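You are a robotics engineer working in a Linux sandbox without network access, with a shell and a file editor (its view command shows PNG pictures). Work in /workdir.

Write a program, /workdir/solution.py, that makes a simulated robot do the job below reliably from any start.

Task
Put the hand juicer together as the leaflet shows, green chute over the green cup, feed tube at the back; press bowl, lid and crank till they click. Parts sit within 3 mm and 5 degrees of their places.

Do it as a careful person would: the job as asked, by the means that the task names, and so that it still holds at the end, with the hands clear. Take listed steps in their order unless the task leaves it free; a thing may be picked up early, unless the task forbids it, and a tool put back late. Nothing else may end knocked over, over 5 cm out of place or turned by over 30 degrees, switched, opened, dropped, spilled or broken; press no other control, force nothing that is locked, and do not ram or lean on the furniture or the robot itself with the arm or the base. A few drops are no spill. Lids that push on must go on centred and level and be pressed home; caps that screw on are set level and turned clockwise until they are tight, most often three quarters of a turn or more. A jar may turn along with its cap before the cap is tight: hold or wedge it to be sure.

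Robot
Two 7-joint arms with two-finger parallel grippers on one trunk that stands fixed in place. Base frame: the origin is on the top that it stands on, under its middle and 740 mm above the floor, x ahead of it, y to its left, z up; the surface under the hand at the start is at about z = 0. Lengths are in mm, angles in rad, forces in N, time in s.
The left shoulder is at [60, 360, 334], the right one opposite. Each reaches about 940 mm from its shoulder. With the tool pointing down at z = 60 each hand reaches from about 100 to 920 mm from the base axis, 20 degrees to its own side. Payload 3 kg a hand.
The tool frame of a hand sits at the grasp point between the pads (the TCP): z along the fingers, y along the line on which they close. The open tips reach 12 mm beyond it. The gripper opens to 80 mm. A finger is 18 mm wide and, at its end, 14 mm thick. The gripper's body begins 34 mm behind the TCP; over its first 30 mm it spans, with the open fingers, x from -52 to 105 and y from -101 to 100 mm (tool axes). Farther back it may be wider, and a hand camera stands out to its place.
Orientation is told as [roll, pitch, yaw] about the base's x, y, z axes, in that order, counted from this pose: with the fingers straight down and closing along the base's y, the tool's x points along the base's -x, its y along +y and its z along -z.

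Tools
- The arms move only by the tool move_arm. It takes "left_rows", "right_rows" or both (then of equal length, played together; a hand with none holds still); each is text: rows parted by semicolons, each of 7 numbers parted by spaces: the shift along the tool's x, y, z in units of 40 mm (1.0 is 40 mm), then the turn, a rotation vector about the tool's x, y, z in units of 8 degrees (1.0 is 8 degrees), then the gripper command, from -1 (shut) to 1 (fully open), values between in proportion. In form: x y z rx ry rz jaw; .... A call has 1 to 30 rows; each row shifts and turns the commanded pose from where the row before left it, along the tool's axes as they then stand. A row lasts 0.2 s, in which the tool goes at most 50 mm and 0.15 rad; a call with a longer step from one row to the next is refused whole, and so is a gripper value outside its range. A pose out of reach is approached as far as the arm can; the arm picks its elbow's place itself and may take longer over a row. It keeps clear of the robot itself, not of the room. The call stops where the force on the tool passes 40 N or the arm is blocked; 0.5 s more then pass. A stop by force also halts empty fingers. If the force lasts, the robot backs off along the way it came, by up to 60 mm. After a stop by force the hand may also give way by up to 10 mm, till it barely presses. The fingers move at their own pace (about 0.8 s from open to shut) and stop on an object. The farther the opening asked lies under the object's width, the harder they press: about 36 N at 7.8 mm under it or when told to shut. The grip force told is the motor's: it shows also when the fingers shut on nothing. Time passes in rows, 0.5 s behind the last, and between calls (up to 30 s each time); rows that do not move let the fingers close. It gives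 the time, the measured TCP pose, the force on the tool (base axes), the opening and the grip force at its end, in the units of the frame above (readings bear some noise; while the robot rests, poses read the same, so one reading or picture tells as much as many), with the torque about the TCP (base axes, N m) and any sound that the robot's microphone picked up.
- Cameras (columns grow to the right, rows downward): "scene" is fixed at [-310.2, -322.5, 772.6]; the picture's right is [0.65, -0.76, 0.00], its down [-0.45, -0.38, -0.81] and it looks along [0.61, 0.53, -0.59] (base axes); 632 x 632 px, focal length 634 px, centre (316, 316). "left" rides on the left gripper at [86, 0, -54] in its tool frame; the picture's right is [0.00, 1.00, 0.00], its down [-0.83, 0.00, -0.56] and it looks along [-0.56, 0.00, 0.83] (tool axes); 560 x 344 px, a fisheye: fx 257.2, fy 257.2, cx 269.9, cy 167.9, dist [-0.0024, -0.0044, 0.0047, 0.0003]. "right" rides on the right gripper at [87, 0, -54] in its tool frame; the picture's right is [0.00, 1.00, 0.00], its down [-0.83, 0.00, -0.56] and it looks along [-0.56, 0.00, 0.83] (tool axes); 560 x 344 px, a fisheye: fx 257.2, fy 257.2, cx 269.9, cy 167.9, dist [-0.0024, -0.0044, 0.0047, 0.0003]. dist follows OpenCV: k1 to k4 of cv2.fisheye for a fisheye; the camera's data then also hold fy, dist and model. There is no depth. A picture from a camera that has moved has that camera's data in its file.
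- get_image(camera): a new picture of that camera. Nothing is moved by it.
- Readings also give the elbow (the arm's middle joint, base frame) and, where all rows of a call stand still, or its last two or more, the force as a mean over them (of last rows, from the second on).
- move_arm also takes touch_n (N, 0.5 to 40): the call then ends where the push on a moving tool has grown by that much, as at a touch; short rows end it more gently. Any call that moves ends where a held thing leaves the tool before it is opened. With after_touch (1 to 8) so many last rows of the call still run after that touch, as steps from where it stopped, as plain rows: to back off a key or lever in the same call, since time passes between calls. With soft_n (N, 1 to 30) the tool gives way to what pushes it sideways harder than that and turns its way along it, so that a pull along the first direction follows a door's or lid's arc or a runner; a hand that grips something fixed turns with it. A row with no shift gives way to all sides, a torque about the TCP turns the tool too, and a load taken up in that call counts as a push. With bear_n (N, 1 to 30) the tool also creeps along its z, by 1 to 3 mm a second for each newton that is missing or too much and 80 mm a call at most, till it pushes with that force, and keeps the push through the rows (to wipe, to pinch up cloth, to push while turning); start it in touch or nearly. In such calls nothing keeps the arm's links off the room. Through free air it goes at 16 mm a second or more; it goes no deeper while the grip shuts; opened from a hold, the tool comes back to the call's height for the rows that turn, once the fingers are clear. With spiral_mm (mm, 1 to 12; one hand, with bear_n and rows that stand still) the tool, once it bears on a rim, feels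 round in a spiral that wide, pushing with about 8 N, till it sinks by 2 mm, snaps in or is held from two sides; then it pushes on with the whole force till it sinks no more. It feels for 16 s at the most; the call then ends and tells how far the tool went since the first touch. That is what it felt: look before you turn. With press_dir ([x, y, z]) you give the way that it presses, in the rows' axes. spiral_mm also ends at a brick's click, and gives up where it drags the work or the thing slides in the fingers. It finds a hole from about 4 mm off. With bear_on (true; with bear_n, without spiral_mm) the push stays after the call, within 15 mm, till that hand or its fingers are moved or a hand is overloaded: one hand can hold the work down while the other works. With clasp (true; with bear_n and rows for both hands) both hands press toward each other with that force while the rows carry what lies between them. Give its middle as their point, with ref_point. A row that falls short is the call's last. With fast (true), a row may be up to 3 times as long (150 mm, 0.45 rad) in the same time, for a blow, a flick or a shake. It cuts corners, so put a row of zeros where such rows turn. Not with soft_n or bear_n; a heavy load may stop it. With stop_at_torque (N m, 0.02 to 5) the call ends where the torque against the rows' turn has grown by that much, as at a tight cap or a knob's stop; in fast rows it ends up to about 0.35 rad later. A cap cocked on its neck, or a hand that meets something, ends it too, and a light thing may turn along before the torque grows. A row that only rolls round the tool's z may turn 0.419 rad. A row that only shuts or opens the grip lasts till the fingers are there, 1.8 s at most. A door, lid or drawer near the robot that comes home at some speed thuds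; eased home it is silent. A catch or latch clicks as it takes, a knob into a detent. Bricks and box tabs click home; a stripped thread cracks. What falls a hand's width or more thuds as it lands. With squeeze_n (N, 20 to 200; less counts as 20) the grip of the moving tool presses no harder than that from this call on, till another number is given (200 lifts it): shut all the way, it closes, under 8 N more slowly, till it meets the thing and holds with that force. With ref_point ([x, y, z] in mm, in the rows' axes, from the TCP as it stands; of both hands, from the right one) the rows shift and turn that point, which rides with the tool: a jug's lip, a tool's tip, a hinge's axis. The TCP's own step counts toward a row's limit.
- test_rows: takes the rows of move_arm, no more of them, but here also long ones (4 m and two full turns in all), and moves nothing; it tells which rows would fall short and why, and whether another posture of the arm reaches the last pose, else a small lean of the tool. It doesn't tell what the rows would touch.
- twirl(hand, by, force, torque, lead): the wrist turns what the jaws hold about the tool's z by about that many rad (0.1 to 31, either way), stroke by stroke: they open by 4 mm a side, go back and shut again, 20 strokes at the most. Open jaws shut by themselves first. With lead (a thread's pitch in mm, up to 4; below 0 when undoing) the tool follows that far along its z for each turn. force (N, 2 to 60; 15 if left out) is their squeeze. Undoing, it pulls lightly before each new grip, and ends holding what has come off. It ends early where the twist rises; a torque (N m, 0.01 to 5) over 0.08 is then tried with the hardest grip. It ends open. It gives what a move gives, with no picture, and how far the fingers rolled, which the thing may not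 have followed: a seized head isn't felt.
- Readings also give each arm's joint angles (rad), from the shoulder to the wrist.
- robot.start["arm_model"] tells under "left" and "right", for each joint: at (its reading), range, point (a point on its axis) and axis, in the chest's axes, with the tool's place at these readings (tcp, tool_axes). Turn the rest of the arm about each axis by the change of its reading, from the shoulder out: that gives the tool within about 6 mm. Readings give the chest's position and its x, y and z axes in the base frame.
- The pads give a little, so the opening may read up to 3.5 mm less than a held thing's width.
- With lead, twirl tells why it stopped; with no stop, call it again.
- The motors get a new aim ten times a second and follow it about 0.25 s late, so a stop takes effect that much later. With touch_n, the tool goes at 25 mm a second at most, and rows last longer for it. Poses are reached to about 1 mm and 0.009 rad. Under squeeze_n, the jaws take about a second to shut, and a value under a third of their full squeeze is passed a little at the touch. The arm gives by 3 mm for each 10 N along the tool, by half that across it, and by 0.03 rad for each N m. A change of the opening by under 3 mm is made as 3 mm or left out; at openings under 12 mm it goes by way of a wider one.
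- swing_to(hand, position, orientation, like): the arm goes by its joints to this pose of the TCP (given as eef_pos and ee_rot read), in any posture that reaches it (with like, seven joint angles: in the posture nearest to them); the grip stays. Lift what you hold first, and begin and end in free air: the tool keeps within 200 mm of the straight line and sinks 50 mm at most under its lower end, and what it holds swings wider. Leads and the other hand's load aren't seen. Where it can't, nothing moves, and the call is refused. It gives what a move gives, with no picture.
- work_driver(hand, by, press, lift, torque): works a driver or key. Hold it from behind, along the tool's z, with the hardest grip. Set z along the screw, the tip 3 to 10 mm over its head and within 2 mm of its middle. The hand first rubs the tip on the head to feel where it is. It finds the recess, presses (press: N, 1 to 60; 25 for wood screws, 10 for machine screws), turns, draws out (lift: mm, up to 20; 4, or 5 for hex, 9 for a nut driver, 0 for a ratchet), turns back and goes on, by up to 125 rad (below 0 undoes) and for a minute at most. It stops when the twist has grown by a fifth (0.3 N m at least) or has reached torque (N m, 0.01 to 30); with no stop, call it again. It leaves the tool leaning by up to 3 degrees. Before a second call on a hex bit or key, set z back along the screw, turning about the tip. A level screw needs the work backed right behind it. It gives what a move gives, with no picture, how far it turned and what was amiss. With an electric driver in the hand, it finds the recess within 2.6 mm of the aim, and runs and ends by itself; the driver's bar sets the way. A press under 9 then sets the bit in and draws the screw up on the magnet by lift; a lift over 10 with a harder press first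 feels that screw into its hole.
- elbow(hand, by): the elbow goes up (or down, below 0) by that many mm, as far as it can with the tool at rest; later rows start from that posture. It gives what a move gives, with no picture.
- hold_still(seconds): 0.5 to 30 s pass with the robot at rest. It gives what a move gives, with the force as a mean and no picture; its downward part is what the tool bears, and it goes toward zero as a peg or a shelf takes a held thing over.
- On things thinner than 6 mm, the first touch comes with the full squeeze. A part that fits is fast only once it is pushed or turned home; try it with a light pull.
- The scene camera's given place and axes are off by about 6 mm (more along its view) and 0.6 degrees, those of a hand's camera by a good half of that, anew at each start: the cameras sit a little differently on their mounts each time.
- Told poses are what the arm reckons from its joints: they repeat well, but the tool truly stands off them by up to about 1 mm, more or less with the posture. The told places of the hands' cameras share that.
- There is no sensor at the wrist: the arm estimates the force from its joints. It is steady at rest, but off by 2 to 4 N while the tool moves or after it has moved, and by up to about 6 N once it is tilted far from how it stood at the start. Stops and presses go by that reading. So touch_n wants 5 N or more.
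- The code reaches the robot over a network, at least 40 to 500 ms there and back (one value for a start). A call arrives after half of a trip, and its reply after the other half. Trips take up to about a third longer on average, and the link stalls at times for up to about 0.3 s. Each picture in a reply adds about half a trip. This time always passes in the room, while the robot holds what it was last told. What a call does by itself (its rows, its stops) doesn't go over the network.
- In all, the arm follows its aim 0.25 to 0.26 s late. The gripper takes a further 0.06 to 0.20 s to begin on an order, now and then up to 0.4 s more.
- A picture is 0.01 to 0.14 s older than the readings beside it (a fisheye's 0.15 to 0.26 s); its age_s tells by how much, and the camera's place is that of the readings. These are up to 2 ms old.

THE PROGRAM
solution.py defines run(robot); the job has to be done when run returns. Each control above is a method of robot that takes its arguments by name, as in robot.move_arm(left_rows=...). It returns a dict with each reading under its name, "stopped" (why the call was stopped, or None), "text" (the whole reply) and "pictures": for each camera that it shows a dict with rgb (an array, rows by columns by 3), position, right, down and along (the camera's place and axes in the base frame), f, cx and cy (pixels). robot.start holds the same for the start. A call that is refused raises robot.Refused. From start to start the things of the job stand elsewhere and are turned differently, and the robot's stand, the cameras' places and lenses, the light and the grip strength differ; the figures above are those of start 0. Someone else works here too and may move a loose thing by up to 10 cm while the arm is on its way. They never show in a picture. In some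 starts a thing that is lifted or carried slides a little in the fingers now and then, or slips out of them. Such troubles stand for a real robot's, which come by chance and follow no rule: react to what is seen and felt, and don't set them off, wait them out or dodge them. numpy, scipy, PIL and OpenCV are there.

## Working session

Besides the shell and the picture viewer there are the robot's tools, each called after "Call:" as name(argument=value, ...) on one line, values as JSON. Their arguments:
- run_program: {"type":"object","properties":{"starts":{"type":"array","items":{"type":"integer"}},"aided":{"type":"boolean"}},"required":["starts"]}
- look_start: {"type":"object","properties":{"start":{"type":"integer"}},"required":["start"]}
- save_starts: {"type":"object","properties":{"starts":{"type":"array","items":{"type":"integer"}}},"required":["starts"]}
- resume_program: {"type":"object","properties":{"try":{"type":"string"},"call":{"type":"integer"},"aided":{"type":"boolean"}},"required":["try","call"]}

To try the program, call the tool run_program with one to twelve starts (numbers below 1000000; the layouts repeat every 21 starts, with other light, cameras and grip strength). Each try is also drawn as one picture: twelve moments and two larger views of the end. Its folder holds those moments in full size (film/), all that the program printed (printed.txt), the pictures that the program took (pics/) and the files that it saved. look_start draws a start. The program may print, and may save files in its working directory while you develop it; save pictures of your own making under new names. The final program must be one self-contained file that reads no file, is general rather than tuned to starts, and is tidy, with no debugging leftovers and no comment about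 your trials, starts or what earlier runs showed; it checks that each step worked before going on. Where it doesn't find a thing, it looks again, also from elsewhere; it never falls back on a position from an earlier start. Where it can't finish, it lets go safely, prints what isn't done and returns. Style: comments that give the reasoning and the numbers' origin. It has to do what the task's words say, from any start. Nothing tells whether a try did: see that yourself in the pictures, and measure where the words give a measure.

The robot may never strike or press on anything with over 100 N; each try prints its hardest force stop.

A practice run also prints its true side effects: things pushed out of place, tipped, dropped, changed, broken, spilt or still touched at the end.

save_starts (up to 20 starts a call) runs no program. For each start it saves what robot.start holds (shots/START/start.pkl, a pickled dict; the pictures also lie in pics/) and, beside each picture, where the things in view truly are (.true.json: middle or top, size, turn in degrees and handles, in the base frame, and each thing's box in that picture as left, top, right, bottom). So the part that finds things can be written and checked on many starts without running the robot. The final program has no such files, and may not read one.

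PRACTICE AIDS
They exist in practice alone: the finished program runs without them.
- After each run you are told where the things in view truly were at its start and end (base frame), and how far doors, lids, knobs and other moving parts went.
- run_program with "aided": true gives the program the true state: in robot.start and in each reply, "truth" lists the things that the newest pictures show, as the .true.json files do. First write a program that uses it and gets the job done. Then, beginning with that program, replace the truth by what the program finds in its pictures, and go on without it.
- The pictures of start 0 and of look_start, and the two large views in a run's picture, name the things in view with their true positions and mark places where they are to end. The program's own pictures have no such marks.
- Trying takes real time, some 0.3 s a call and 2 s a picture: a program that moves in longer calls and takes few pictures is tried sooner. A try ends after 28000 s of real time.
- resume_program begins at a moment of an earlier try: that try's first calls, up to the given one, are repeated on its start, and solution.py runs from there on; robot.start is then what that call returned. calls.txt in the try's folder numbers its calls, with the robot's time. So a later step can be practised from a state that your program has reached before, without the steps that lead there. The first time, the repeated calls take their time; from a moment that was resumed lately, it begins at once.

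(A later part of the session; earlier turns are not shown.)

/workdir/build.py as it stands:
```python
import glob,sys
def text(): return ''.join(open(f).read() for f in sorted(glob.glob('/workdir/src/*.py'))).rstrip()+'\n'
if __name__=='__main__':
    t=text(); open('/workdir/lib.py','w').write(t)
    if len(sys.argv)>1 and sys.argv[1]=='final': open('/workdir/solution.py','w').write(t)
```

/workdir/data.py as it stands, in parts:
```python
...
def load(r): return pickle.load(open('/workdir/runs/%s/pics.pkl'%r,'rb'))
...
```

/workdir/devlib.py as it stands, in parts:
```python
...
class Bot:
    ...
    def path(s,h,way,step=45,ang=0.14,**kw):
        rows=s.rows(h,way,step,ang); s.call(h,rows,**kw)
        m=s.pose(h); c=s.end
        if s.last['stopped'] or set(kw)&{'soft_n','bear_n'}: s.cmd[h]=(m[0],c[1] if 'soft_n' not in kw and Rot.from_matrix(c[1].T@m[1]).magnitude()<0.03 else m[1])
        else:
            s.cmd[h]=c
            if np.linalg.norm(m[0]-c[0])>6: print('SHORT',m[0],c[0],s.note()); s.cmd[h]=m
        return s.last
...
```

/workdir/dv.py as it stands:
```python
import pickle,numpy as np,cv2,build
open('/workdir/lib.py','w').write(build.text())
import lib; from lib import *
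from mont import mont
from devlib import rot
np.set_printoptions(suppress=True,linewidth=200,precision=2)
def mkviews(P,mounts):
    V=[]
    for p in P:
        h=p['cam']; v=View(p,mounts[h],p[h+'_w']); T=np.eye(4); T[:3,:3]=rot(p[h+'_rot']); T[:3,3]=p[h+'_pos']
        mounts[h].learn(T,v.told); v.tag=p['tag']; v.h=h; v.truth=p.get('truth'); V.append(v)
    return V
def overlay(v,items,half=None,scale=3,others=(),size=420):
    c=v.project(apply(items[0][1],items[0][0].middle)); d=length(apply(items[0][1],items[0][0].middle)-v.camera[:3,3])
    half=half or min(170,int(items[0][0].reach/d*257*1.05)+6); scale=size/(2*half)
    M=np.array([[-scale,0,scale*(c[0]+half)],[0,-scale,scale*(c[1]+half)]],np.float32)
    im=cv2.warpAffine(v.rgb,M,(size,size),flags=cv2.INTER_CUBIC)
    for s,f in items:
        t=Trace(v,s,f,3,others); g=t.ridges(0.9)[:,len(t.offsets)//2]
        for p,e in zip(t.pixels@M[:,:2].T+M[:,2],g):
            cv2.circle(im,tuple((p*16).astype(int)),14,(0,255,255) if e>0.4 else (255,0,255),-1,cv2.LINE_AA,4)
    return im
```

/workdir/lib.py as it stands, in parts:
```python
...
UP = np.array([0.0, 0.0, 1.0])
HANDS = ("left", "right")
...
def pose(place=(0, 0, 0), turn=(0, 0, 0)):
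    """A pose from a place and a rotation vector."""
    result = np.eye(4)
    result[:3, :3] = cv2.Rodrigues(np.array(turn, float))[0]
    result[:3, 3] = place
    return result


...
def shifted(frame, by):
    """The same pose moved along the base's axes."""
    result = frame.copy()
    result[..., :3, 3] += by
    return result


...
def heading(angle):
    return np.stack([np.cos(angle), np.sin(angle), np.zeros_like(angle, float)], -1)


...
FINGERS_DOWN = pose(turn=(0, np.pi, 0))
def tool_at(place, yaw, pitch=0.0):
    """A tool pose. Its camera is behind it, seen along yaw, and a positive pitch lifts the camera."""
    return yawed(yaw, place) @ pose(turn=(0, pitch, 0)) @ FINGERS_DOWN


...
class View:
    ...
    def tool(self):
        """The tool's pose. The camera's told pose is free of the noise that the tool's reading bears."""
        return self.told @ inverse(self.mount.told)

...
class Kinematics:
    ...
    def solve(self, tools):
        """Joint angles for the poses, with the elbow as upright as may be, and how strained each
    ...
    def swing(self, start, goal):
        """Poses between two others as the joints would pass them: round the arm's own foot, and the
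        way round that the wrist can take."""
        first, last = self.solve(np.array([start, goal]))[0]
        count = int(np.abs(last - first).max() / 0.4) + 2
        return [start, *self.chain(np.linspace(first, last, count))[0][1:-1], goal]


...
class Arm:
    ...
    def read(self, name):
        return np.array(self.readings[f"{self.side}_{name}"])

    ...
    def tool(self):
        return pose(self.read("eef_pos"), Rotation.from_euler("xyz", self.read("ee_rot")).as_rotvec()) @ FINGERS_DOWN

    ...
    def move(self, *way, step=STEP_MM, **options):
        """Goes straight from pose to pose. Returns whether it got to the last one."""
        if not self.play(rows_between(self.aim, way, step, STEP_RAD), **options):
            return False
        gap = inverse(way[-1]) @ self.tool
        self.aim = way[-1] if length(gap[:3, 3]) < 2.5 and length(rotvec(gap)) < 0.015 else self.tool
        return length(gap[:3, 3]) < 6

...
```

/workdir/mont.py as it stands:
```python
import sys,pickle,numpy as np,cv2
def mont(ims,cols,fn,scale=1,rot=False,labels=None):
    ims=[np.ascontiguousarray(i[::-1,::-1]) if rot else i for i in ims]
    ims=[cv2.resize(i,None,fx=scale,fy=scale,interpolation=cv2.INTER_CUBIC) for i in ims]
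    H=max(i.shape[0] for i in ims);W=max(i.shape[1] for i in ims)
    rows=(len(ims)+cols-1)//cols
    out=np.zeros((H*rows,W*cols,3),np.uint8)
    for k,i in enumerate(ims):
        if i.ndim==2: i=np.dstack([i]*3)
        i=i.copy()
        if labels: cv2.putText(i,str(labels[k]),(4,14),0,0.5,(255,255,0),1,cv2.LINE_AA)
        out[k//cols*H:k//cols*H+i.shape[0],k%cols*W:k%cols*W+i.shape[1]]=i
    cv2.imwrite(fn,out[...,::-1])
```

```bash
cd /workdir && head -5 solution.py && cat > solution.py <<'E'
import sys; sys.path.insert(0,'/workdir')
from lib import *
import pickle,time
STATIONS={"right":[(0.35,430,0.55),(0.7,620,0.45),(1.15,620,0.6),(0.95,400,0.7)],
          "left":[(0.85,400,0.7),(0.15,450,0.5),(-0.45,450,0.6),(-1.0,400,0.7)]}
def station(arm,b,r,z,p): return tool_at(arm.kinematics.shoulder*(1,1,0)+r*heading(b)+z*UP,b,p)
def go(arm,goal,level):
    way=np.array(arm.kinematics.swing(*[shifted(T,(level-T[2,3])*UP) for T in (arm.aim,goal)])); way[:,2,3]=level
    ok=arm.move(*way,goal)
    if not ok: print('short',arm.side,np.round(goal[:3,3]),np.round(arm.tool[:3,3]),arm.readings['stopped'])
def park(arm): go(arm,station(arm,2.0 if arm.side=='left' else -2.0,520,440,0),440)
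def run(robot):
    R=dict(robot.start); arms={h:Arm(robot,h,R) for h in HANDS}
    pics=[]; truth={t['name']:t for t in robot.start.get('truth',[])}
    def snap(arm,tag):
        r=robot.get_image(camera=arm.side); p=dict(r['pictures'][arm.side]); p['cam']=arm.side; p['tag']=tag
        for k in HANDS: p[k+'_pos']=R[k+'_eef_pos']; p[k+'_rot']=R[k+'_ee_rot']; p[k+'_w']=R[k+'_width']
        for t in r.get('truth') or []: truth[t['name']]=t
        pics.append(p)
    park(arms['right'])
    for h in HANDS:
        a=arms[h]
        for i,(b,r,p) in enumerate(STATIONS[h]):
            T=station(a,b,r,320,p)
            go(a,T@pose((0,-20,0)),max(320,a.aim[2,3])); snap(a,'a%d'%i)
            a.move(T@pose((0,20,0))); snap(a,'b%d'%i)
        if h=='left': park(a)
    pics[0]['truth']=list(truth.values())
    pickle.dump(pics,open('pics.pkl','wb'))
    print('t',R['clock'])
E
python3 build.py
```

```text
import sys,os
sys.path.insert(0,'/workdir')
from devlib import *
np.set_printoptions(suppress=True,precision=3,linewidth=200)
S={'left':np.array([60,360,0.]),'right':np.array([60,-360,0.])}
```

Call:
run_program(starts=[0,6], aided=true)

```text
start 0: the program ran to its end; ended at 55 s after 35 calls; force stops 1, the hardest at 40 N; side effects: none; picture: runs/012_start0/film.png
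truly, at the start (base frame, mm): juicer stand middle [348.0, 175.0, 58.0], turned -90.0 degrees; clear juice cup middle [305.0, -2.0, 26.0], turned -87.0 degrees; green pulp cup middle [560.0, -84.0, 26.0], turned -16.0 degrees; pip sieve middle [117.0, 126.0, 9.0], turned 28.0 degrees; orange sealing ring middle [478.0, 215.0, 20.0], turned -90.0 degrees; green wiper cage middle [215.0, 345.0, 26.0], turned 159.0 degrees; steel strainer middle [148.0, 245.0, 31.0], turned 5.0 degrees; brown auger middle [205.0, 27.0, 48.0], turned 101.0 degrees; white thrust washer middle [478.0, 140.0, 20.0], turned -90.0 degrees; green pusher middle [361.0, -93.0, 16.0], turned -68.0 degrees; juicing bowl middle [523.0, 485.0, 23.0], turned -97.0 degrees; juicer lid middle [375.0, 440.0, 26.0], turned -115.0 degrees; crank middle [431.0, 99.0, 14.0], turned -70.0 degrees; leaflet middle [642.0, 175.0, 133.0], turned -90.0 degrees; blue draining board middle [478.0, 100.0, 14.0], turned -90.0 degrees; large white ring middle [458.0, -178.0, 20.0], turned -90.0 degrees
truly, at the end (base frame, mm): juicer stand middle [348.0, 175.0, 58.0], turned -90.0 degrees; clear juice cup middle [305.0, -2.0, 26.0], turned -87.0 degrees; green pulp cup middle [560.0, -84.0, 26.0], turned -16.0 degrees; pip sieve middle [117.0, 126.0, 9.0], turned 28.0 degrees; orange sealing ring middle [478.0, 215.0, 20.0], turned -90.0 degrees; green wiper cage middle [215.0, 345.0, 26.0], turned 159.0 degrees; steel strainer middle [148.0, 245.0, 31.0], turned 5.0 degrees; brown auger middle [205.0, 27.0, 48.0], turned 101.0 degrees; white thrust washer middle [478.0, 140.0, 20.0], turned -90.0 degrees; green pusher middle [361.0, -93.0, 16.0], turned -68.0 degrees; juicing bowl middle [523.0, 485.0,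 23.0], turned -97.0 degrees; juicer lid middle [375.0, 440.0, 26.0], turned -115.0 degrees; crank middle [431.0, 99.0, 14.0], turned -70.0 degrees; red valve middle [325.0, -178.0, 41.0], turned -90.0 degrees; black sealing washer middle [258.0, -178.0, 21.0], turned -90.0 degrees; small white ring middle [393.0, -178.0, 20.0], turned -90.0 degrees
short right [-156. -833.  440.] [ 484. -731.  439.] stopped in row 26 (right hand): the force on the tool passed its limit at 40 N (the readings are from after the stop); the commanded pose is now the measured one
t 54.2

start 6: the program ran to its end; ended at 46 s after 35 calls; force stops 1, the hardest at 40 N; side effects: none; picture: runs/012_start6/film.png
truly, at the start (base frame, mm): juicer stand middle [287.0, 402.0, 58.0], turned -18.0 degrees; clear juice cup middle [355.0, 206.0, 26.0], turned 64.0 degrees; green pulp cup middle [390.0, 104.0, 26.0], turned -78.0 degrees; pip sieve middle [92.0, 144.0, 9.0], turned -38.0 degrees; orange sealing ring middle [493.0, 413.0, 20.0], turned -92.0 degrees; green wiper cage middle [184.0, 605.0, 26.0], turned -56.0 degrees; steel strainer middle [284.0, 551.0, 31.0], turned 177.0 degrees; brown auger middle [203.0, 225.0, 48.0], turned 59.0 degrees; white thrust washer middle [490.0, 338.0, 20.0], turned -92.0 degrees; green pusher middle [522.0, 89.0, 16.0], turned 94.0 degrees; juicing bowl middle [491.0, 654.0, 23.0], turned -179.0 degrees; juicer lid middle [349.0, 690.0, 26.0], turned -96.0 degrees; crank middle [486.0, 227.0, 39.0], turned -92.0 degrees; white cartridge middle [341.0, 810.0, 44.0], turned -90.0 degrees; black cartridge middle [441.0, 810.0, 44.0], turned -90.0 degrees; large white ring middle [458.0, 22.0, 20.0], turned -90.0 degrees
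truly, at the end (base frame, mm): juicer stand middle [287.0, 402.0, 58.0], turned -18.0 degrees; clear juice cup middle [355.0, 206.0, 26.0], turned 64.0 degrees; green pulp cup middle [390.0, 104.0, 26.0], turned -78.0 degrees; pip sieve middle [92.0, 144.0, 9.0], turned -38.0 degrees; orange sealing ring middle [493.0, 413.0, 20.0], turned -92.0 degrees; green wiper cage middle [184.0, 605.0, 26.0], turned -56.0 degrees; steel strainer middle [284.0, 551.0, 31.0], turned 177.0 degrees; brown auger middle [203.0, 225.0, 48.0], turned 59.0 degrees; white thrust washer middle [490.0, 338.0, 20.0], turned -92.0 degrees; green pusher middle [522.0, 89.0, 16.0], turned 94.0 degrees; juicing bowl middle [491.0, 654.0, 23.0], turned -179.0 degrees; juicer lid middle [349.0, 690.0, 26.0], turned -96.0 degrees; crank middle [486.0, 227.0, 39.0], turned -92.0 degrees; blue valve middle [325.0, -42.0, 41.0], turned -90.0 degrees; red valve middle [325.0, 22.0, 41.0], turned -90.0 degrees; black sealing washer middle [258.0, -42.0, 21.0], turned -90.0 degrees
short right [-156. -833.  440.] [ 688. -322.  440.] stopped in row 16 (right hand): the force on the tool passed its limit at 40 N (the readings are from after the stop); the commanded pose is now the measured one
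t 45.3
```

```bash
ls /workdir/runs
```

```text
003_start5
004_start3
005_start5
006_start5
007_start5
008_start11
009_start11
010_start11
011_start11
012_start0
012_start6
```

View /workdir/runs/012_start0/film.png

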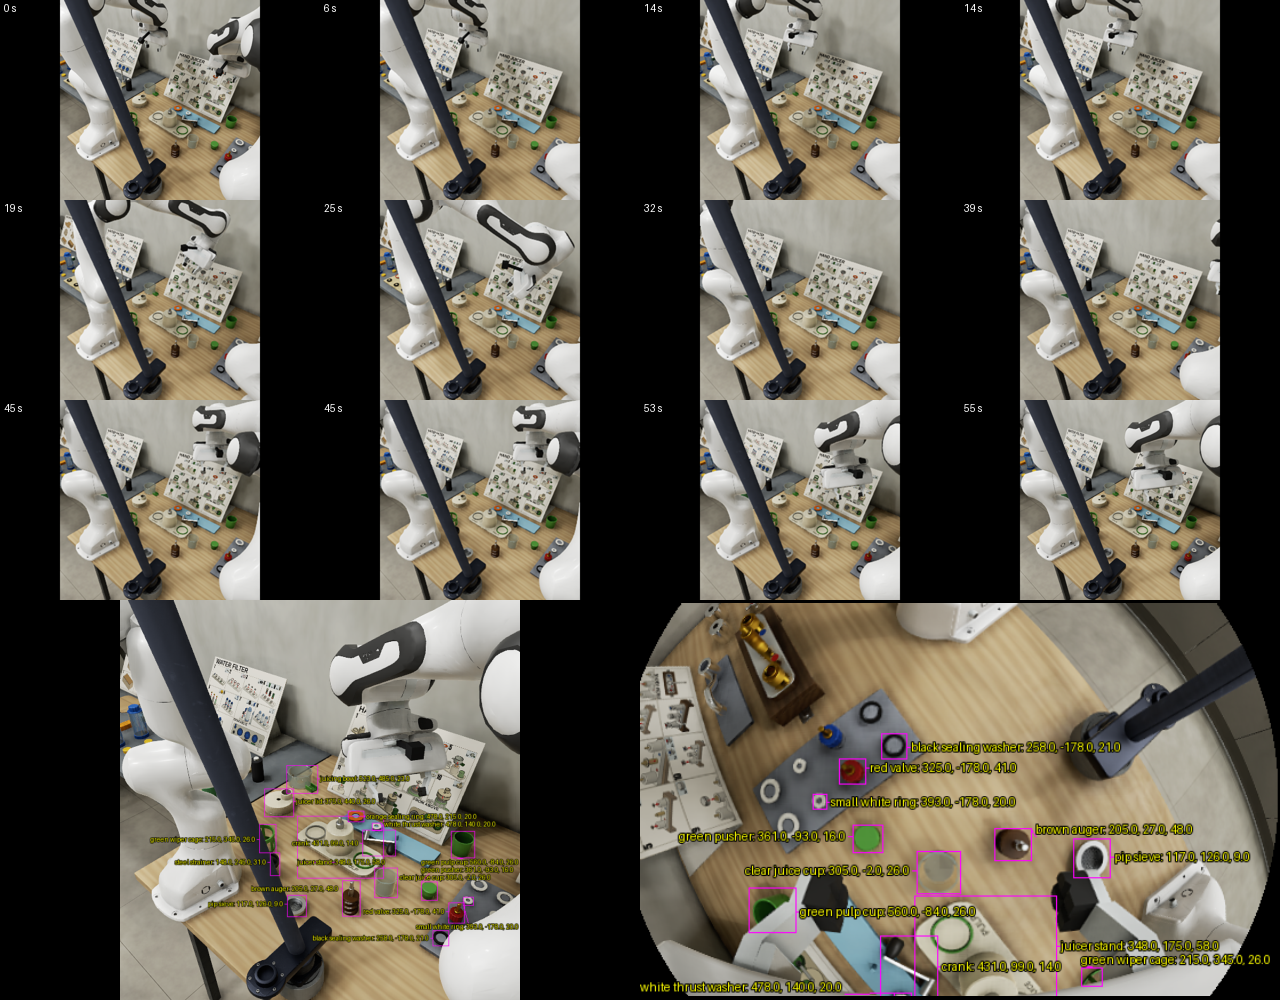

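```bash
cd /workdir; head -c 2500 runs/012_start0/calls.txt; ls runs/012_start0/film; cat > tmp/k2.py <<'E'
import sys; sys.path.insert(0,'/workdir')
from dv import *
for s in (0,6):
    st=pickle.load(open('shots/%d/start.pkl'%s,'rb'))
    a=Arm(None,'right',st)
    goal=tool_at(a.kinematics.shoulder*(1,1,0)+520*heading(-2.0)+440*UP,-2.0,0)
    ends=[shifted(T,(440-T[2,3])*UP) for T in (a.aim,goal)]
    print(a.kinematics.solve(np.array(ends)))
    for T in a.kinematics.swing(*ends): print(T[:3,3],Rotation.from_matrix(T[:3,:3]@FINGERS_DOWN[:3,:3]).as_euler('xyz'))
E
python3 tmp/k2.py
```

```text
1 5.8 s move_arm
2 8.6 s move_arm
3 8.9 s get_image
4 10.1 s move_arm
5 10.5 s get_image
6 13.6 s move_arm
7 14.0 s get_image
8 15.2 s move_arm
9 15.5 s get_image
10 18.5 s move_arm
11 18.9 s get_image
12 20.1 s move_arm
13 20.4 s get_image
14 23.4 s move_arm
15 23.8 s get_image
16 25.0 s move_arm
17 25.3 s get_image
18 32.3 s move_arm
19 34.8 s move_arm
20 39.0 s move_arm
21 39.3 s get_image
22 40.6 s move_arm
23 40.9 s get_image
24 43.5 s move_arm
25 43.9 s get_image
26 45.1 s move_arm
27 45.4 s get_image
28 48.0 s move_arm
29 48.4 s get_image
30 49.6 s move_arm
31 49.9 s get_image
32 52.7 s move_arm
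33 53.0 s get_image
34 54.2 s move_arm
35 54.6 s get_image
00_0s.png
01_6s.png
02_14s.png
03_14s.png
04_19s.png
05_25s.png
06_32s.png
07_39s.png
08_45s.png
09_45s.png
10_53s.png
11_55s.png
(array([[ 0.62,  0.21, -0.  ,  1.52, -0.  ,  1.41,  0.62],
       [-2.  , -0.13,  0.  ,  1.95, -0.  ,  1.33,  0.  ]]), array([0., 0.]))
[571.8   2.8 440. ] [ 0. -0.  0.]
[ 654.93 -212.61  442.27] [ 0.    0.   -0.29]
[ 652.99 -438.11  443.8 ] [ 0.    0.   -0.57]
[ 570.26 -641.96  444.58] [ 0.    0.   -0.86]
[ 422.19 -796.97  444.6 ] [ 0.    0.   -1.14]
[ 232.68 -884.18  443.85] [ 0.    0.   -1.43]
[  30.2  -895.18  442.32] [ 0.    0.   -1.71]
[-156.5  -832.73  440.  ] [ 0. -0. -2.]
(array([[ 0.76,  0.39,  0.  ,  1.26, -0.  ,  1.49,  0.76],
       [-2.  , -0.13,  0.  ,  1.95, -0.  ,  1.33,  0.  ]]), array([0., 0.]))
[550.4 102.4 440. ] [ 0. -0.  0.]
[ 672.57 -127.8   444.99] [-0.   -0.   -0.29]
[ 694.63 -379.89  448.41] [-0.   -0.   -0.57]
[ 619.1  -613.01  450.19] [-0.   -0.   -0.86]
[ 464.1  -791.84  450.28] [-0.   -0.   -1.14]
[ 259.45 -892.15  448.64] [-0.   -0.   -1.43]
[  40.91 -904.11  445.22] [-0.   -0.   -1.71]
[-156.2  -832.93  440.  ] [ 0. -0. -2.]
```

```bash
cd /workdir; cat mont.py; ls runs/012_start0/pics; python3 - <<'E'
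import pickle,numpy as np,cv2
from mont import mont
for s in (0,6):
    P=pickle.load(open('runs/012_start%d/pics.pkl'%s,'rb'))
    ims=[p['rgb'] for p in P if p['tag'][0]=='a']
    im=np.vstack([np.hstack(ims[i:i+2]) for i in range(0,8,2)])
    cv2.imwrite('tmp/sv%d.png'%s,im[...,::-1])
E
```

```text
import sys,pickle,numpy as np,cv2
def mont(ims,cols,fn,scale=1,rot=False,labels=None):
    ims=[np.ascontiguousarray(i[::-1,::-1]) if rot else i for i in ims]
    ims=[cv2.resize(i,None,fx=scale,fy=scale,interpolation=cv2.INTER_CUBIC) for i in ims]
    H=max(i.shape[0] for i in ims);W=max(i.shape[1] for i in ims)
    rows=(len(ims)+cols-1)//cols
    out=np.zeros((H*rows,W*cols,3),np.uint8)
    for k,i in enumerate(ims):
        if i.ndim==2: i=np.dstack([i]*3)
        i=i.copy()
        if labels: cv2.putText(i,str(labels[k]),(4,14),0,0.5,(255,255,0),1,cv2.LINE_AA)
        out[k//cols*H:k//cols*H+i.shape[0],k%cols*W:k%cols*W+i.shape[1]]=i
    cv2.imwrite(fn,out[...,::-1])
000_left.json
000_left.png
000_right.json
000_right.png
000_scene.json
000_scene.png
004_left.json
004_left.png
006_left.json
006_left.png
009_left.json
009_left.png
011_left.json
011_left.png
013_left.json
013_left.png
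016_left.json
016_left.png
018_left.json
018_left.png
021_left.json
021_left.png
027_right.json
027_right.png
029_right.json
029_right.png
031_right.json
031_right.png
034_right.json
034_right.png
036_right.json
036_right.png
038_right.json
038_right.png
041_right.json
041_right.png
043_right.json
043_right.png
```

View /workdir/tmp/sv0.png

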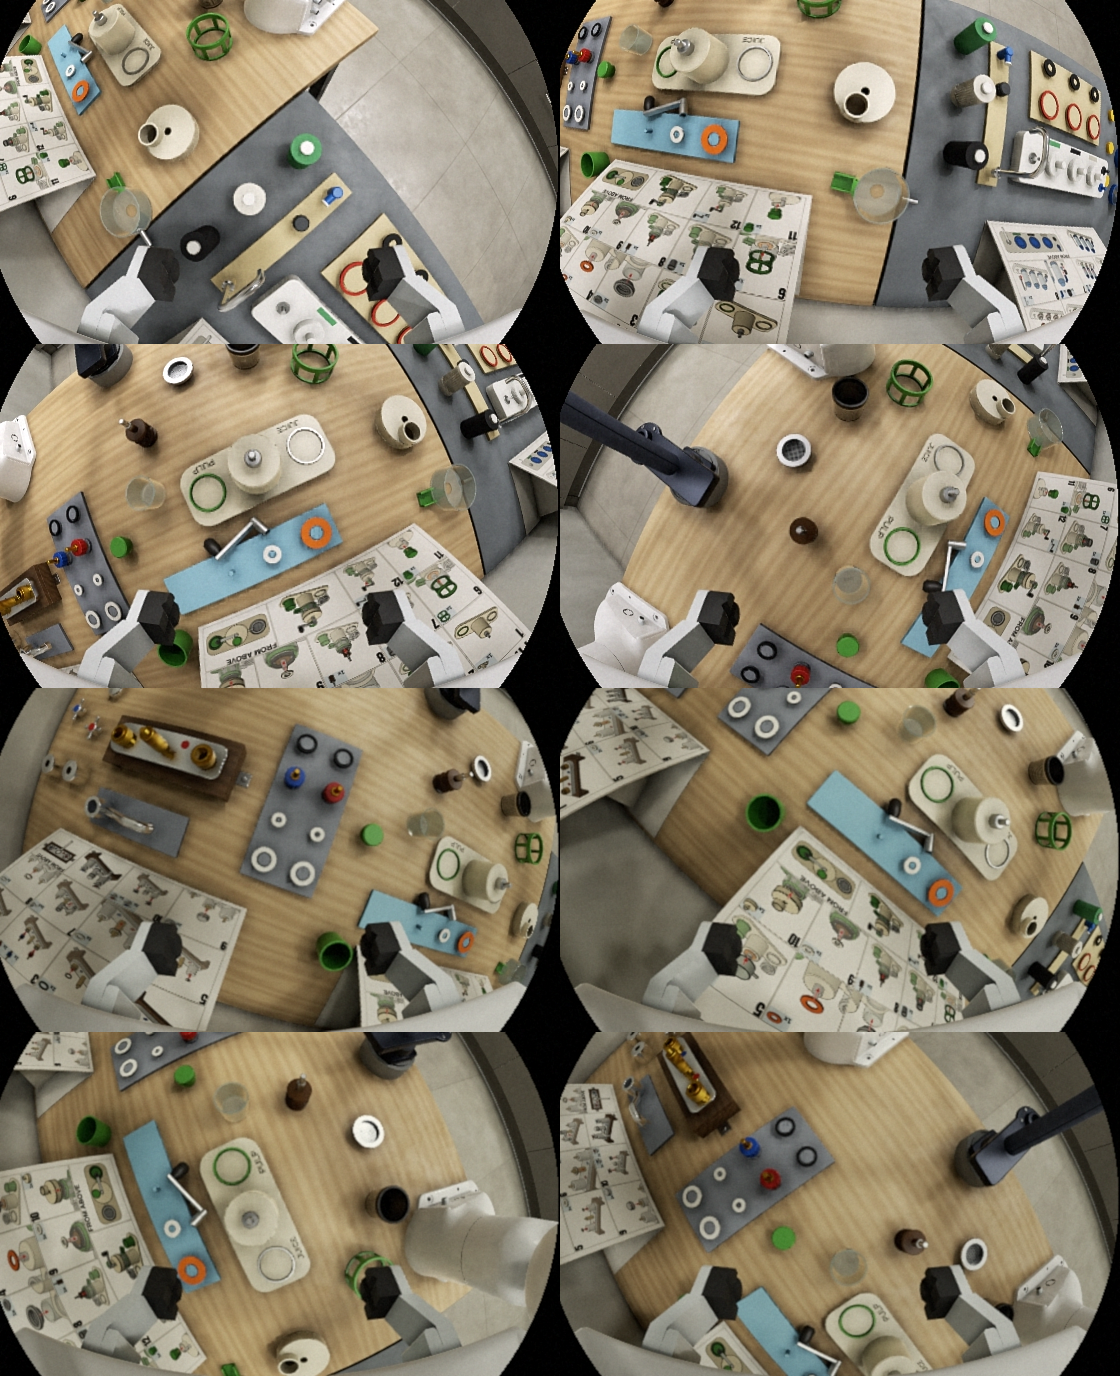

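```bash
cd /workdir
python3 - <<'E'
s=open('/workdir/solution.py').read()
s=s.replace("def park(arm): go(arm,station(arm,2.0 if arm.side=='left' else -2.0,520,440,0),440)","def park(arm): go(arm,station(arm,1.9 if arm.side=='left' else -0.1,450 if arm.side=='left' else 400,460,0),460)")
s=s.replace("    park(arms['right'])\n","""    for a in arms.values():
        T=a.aim.copy(); T[0,3]=min(T[0,3],500); T[2,3]=380; a.move(T)
    park(arms['right'])
""")
open('/workdir/solution.py','w').write(s)
E
```

```text
(no output)
```

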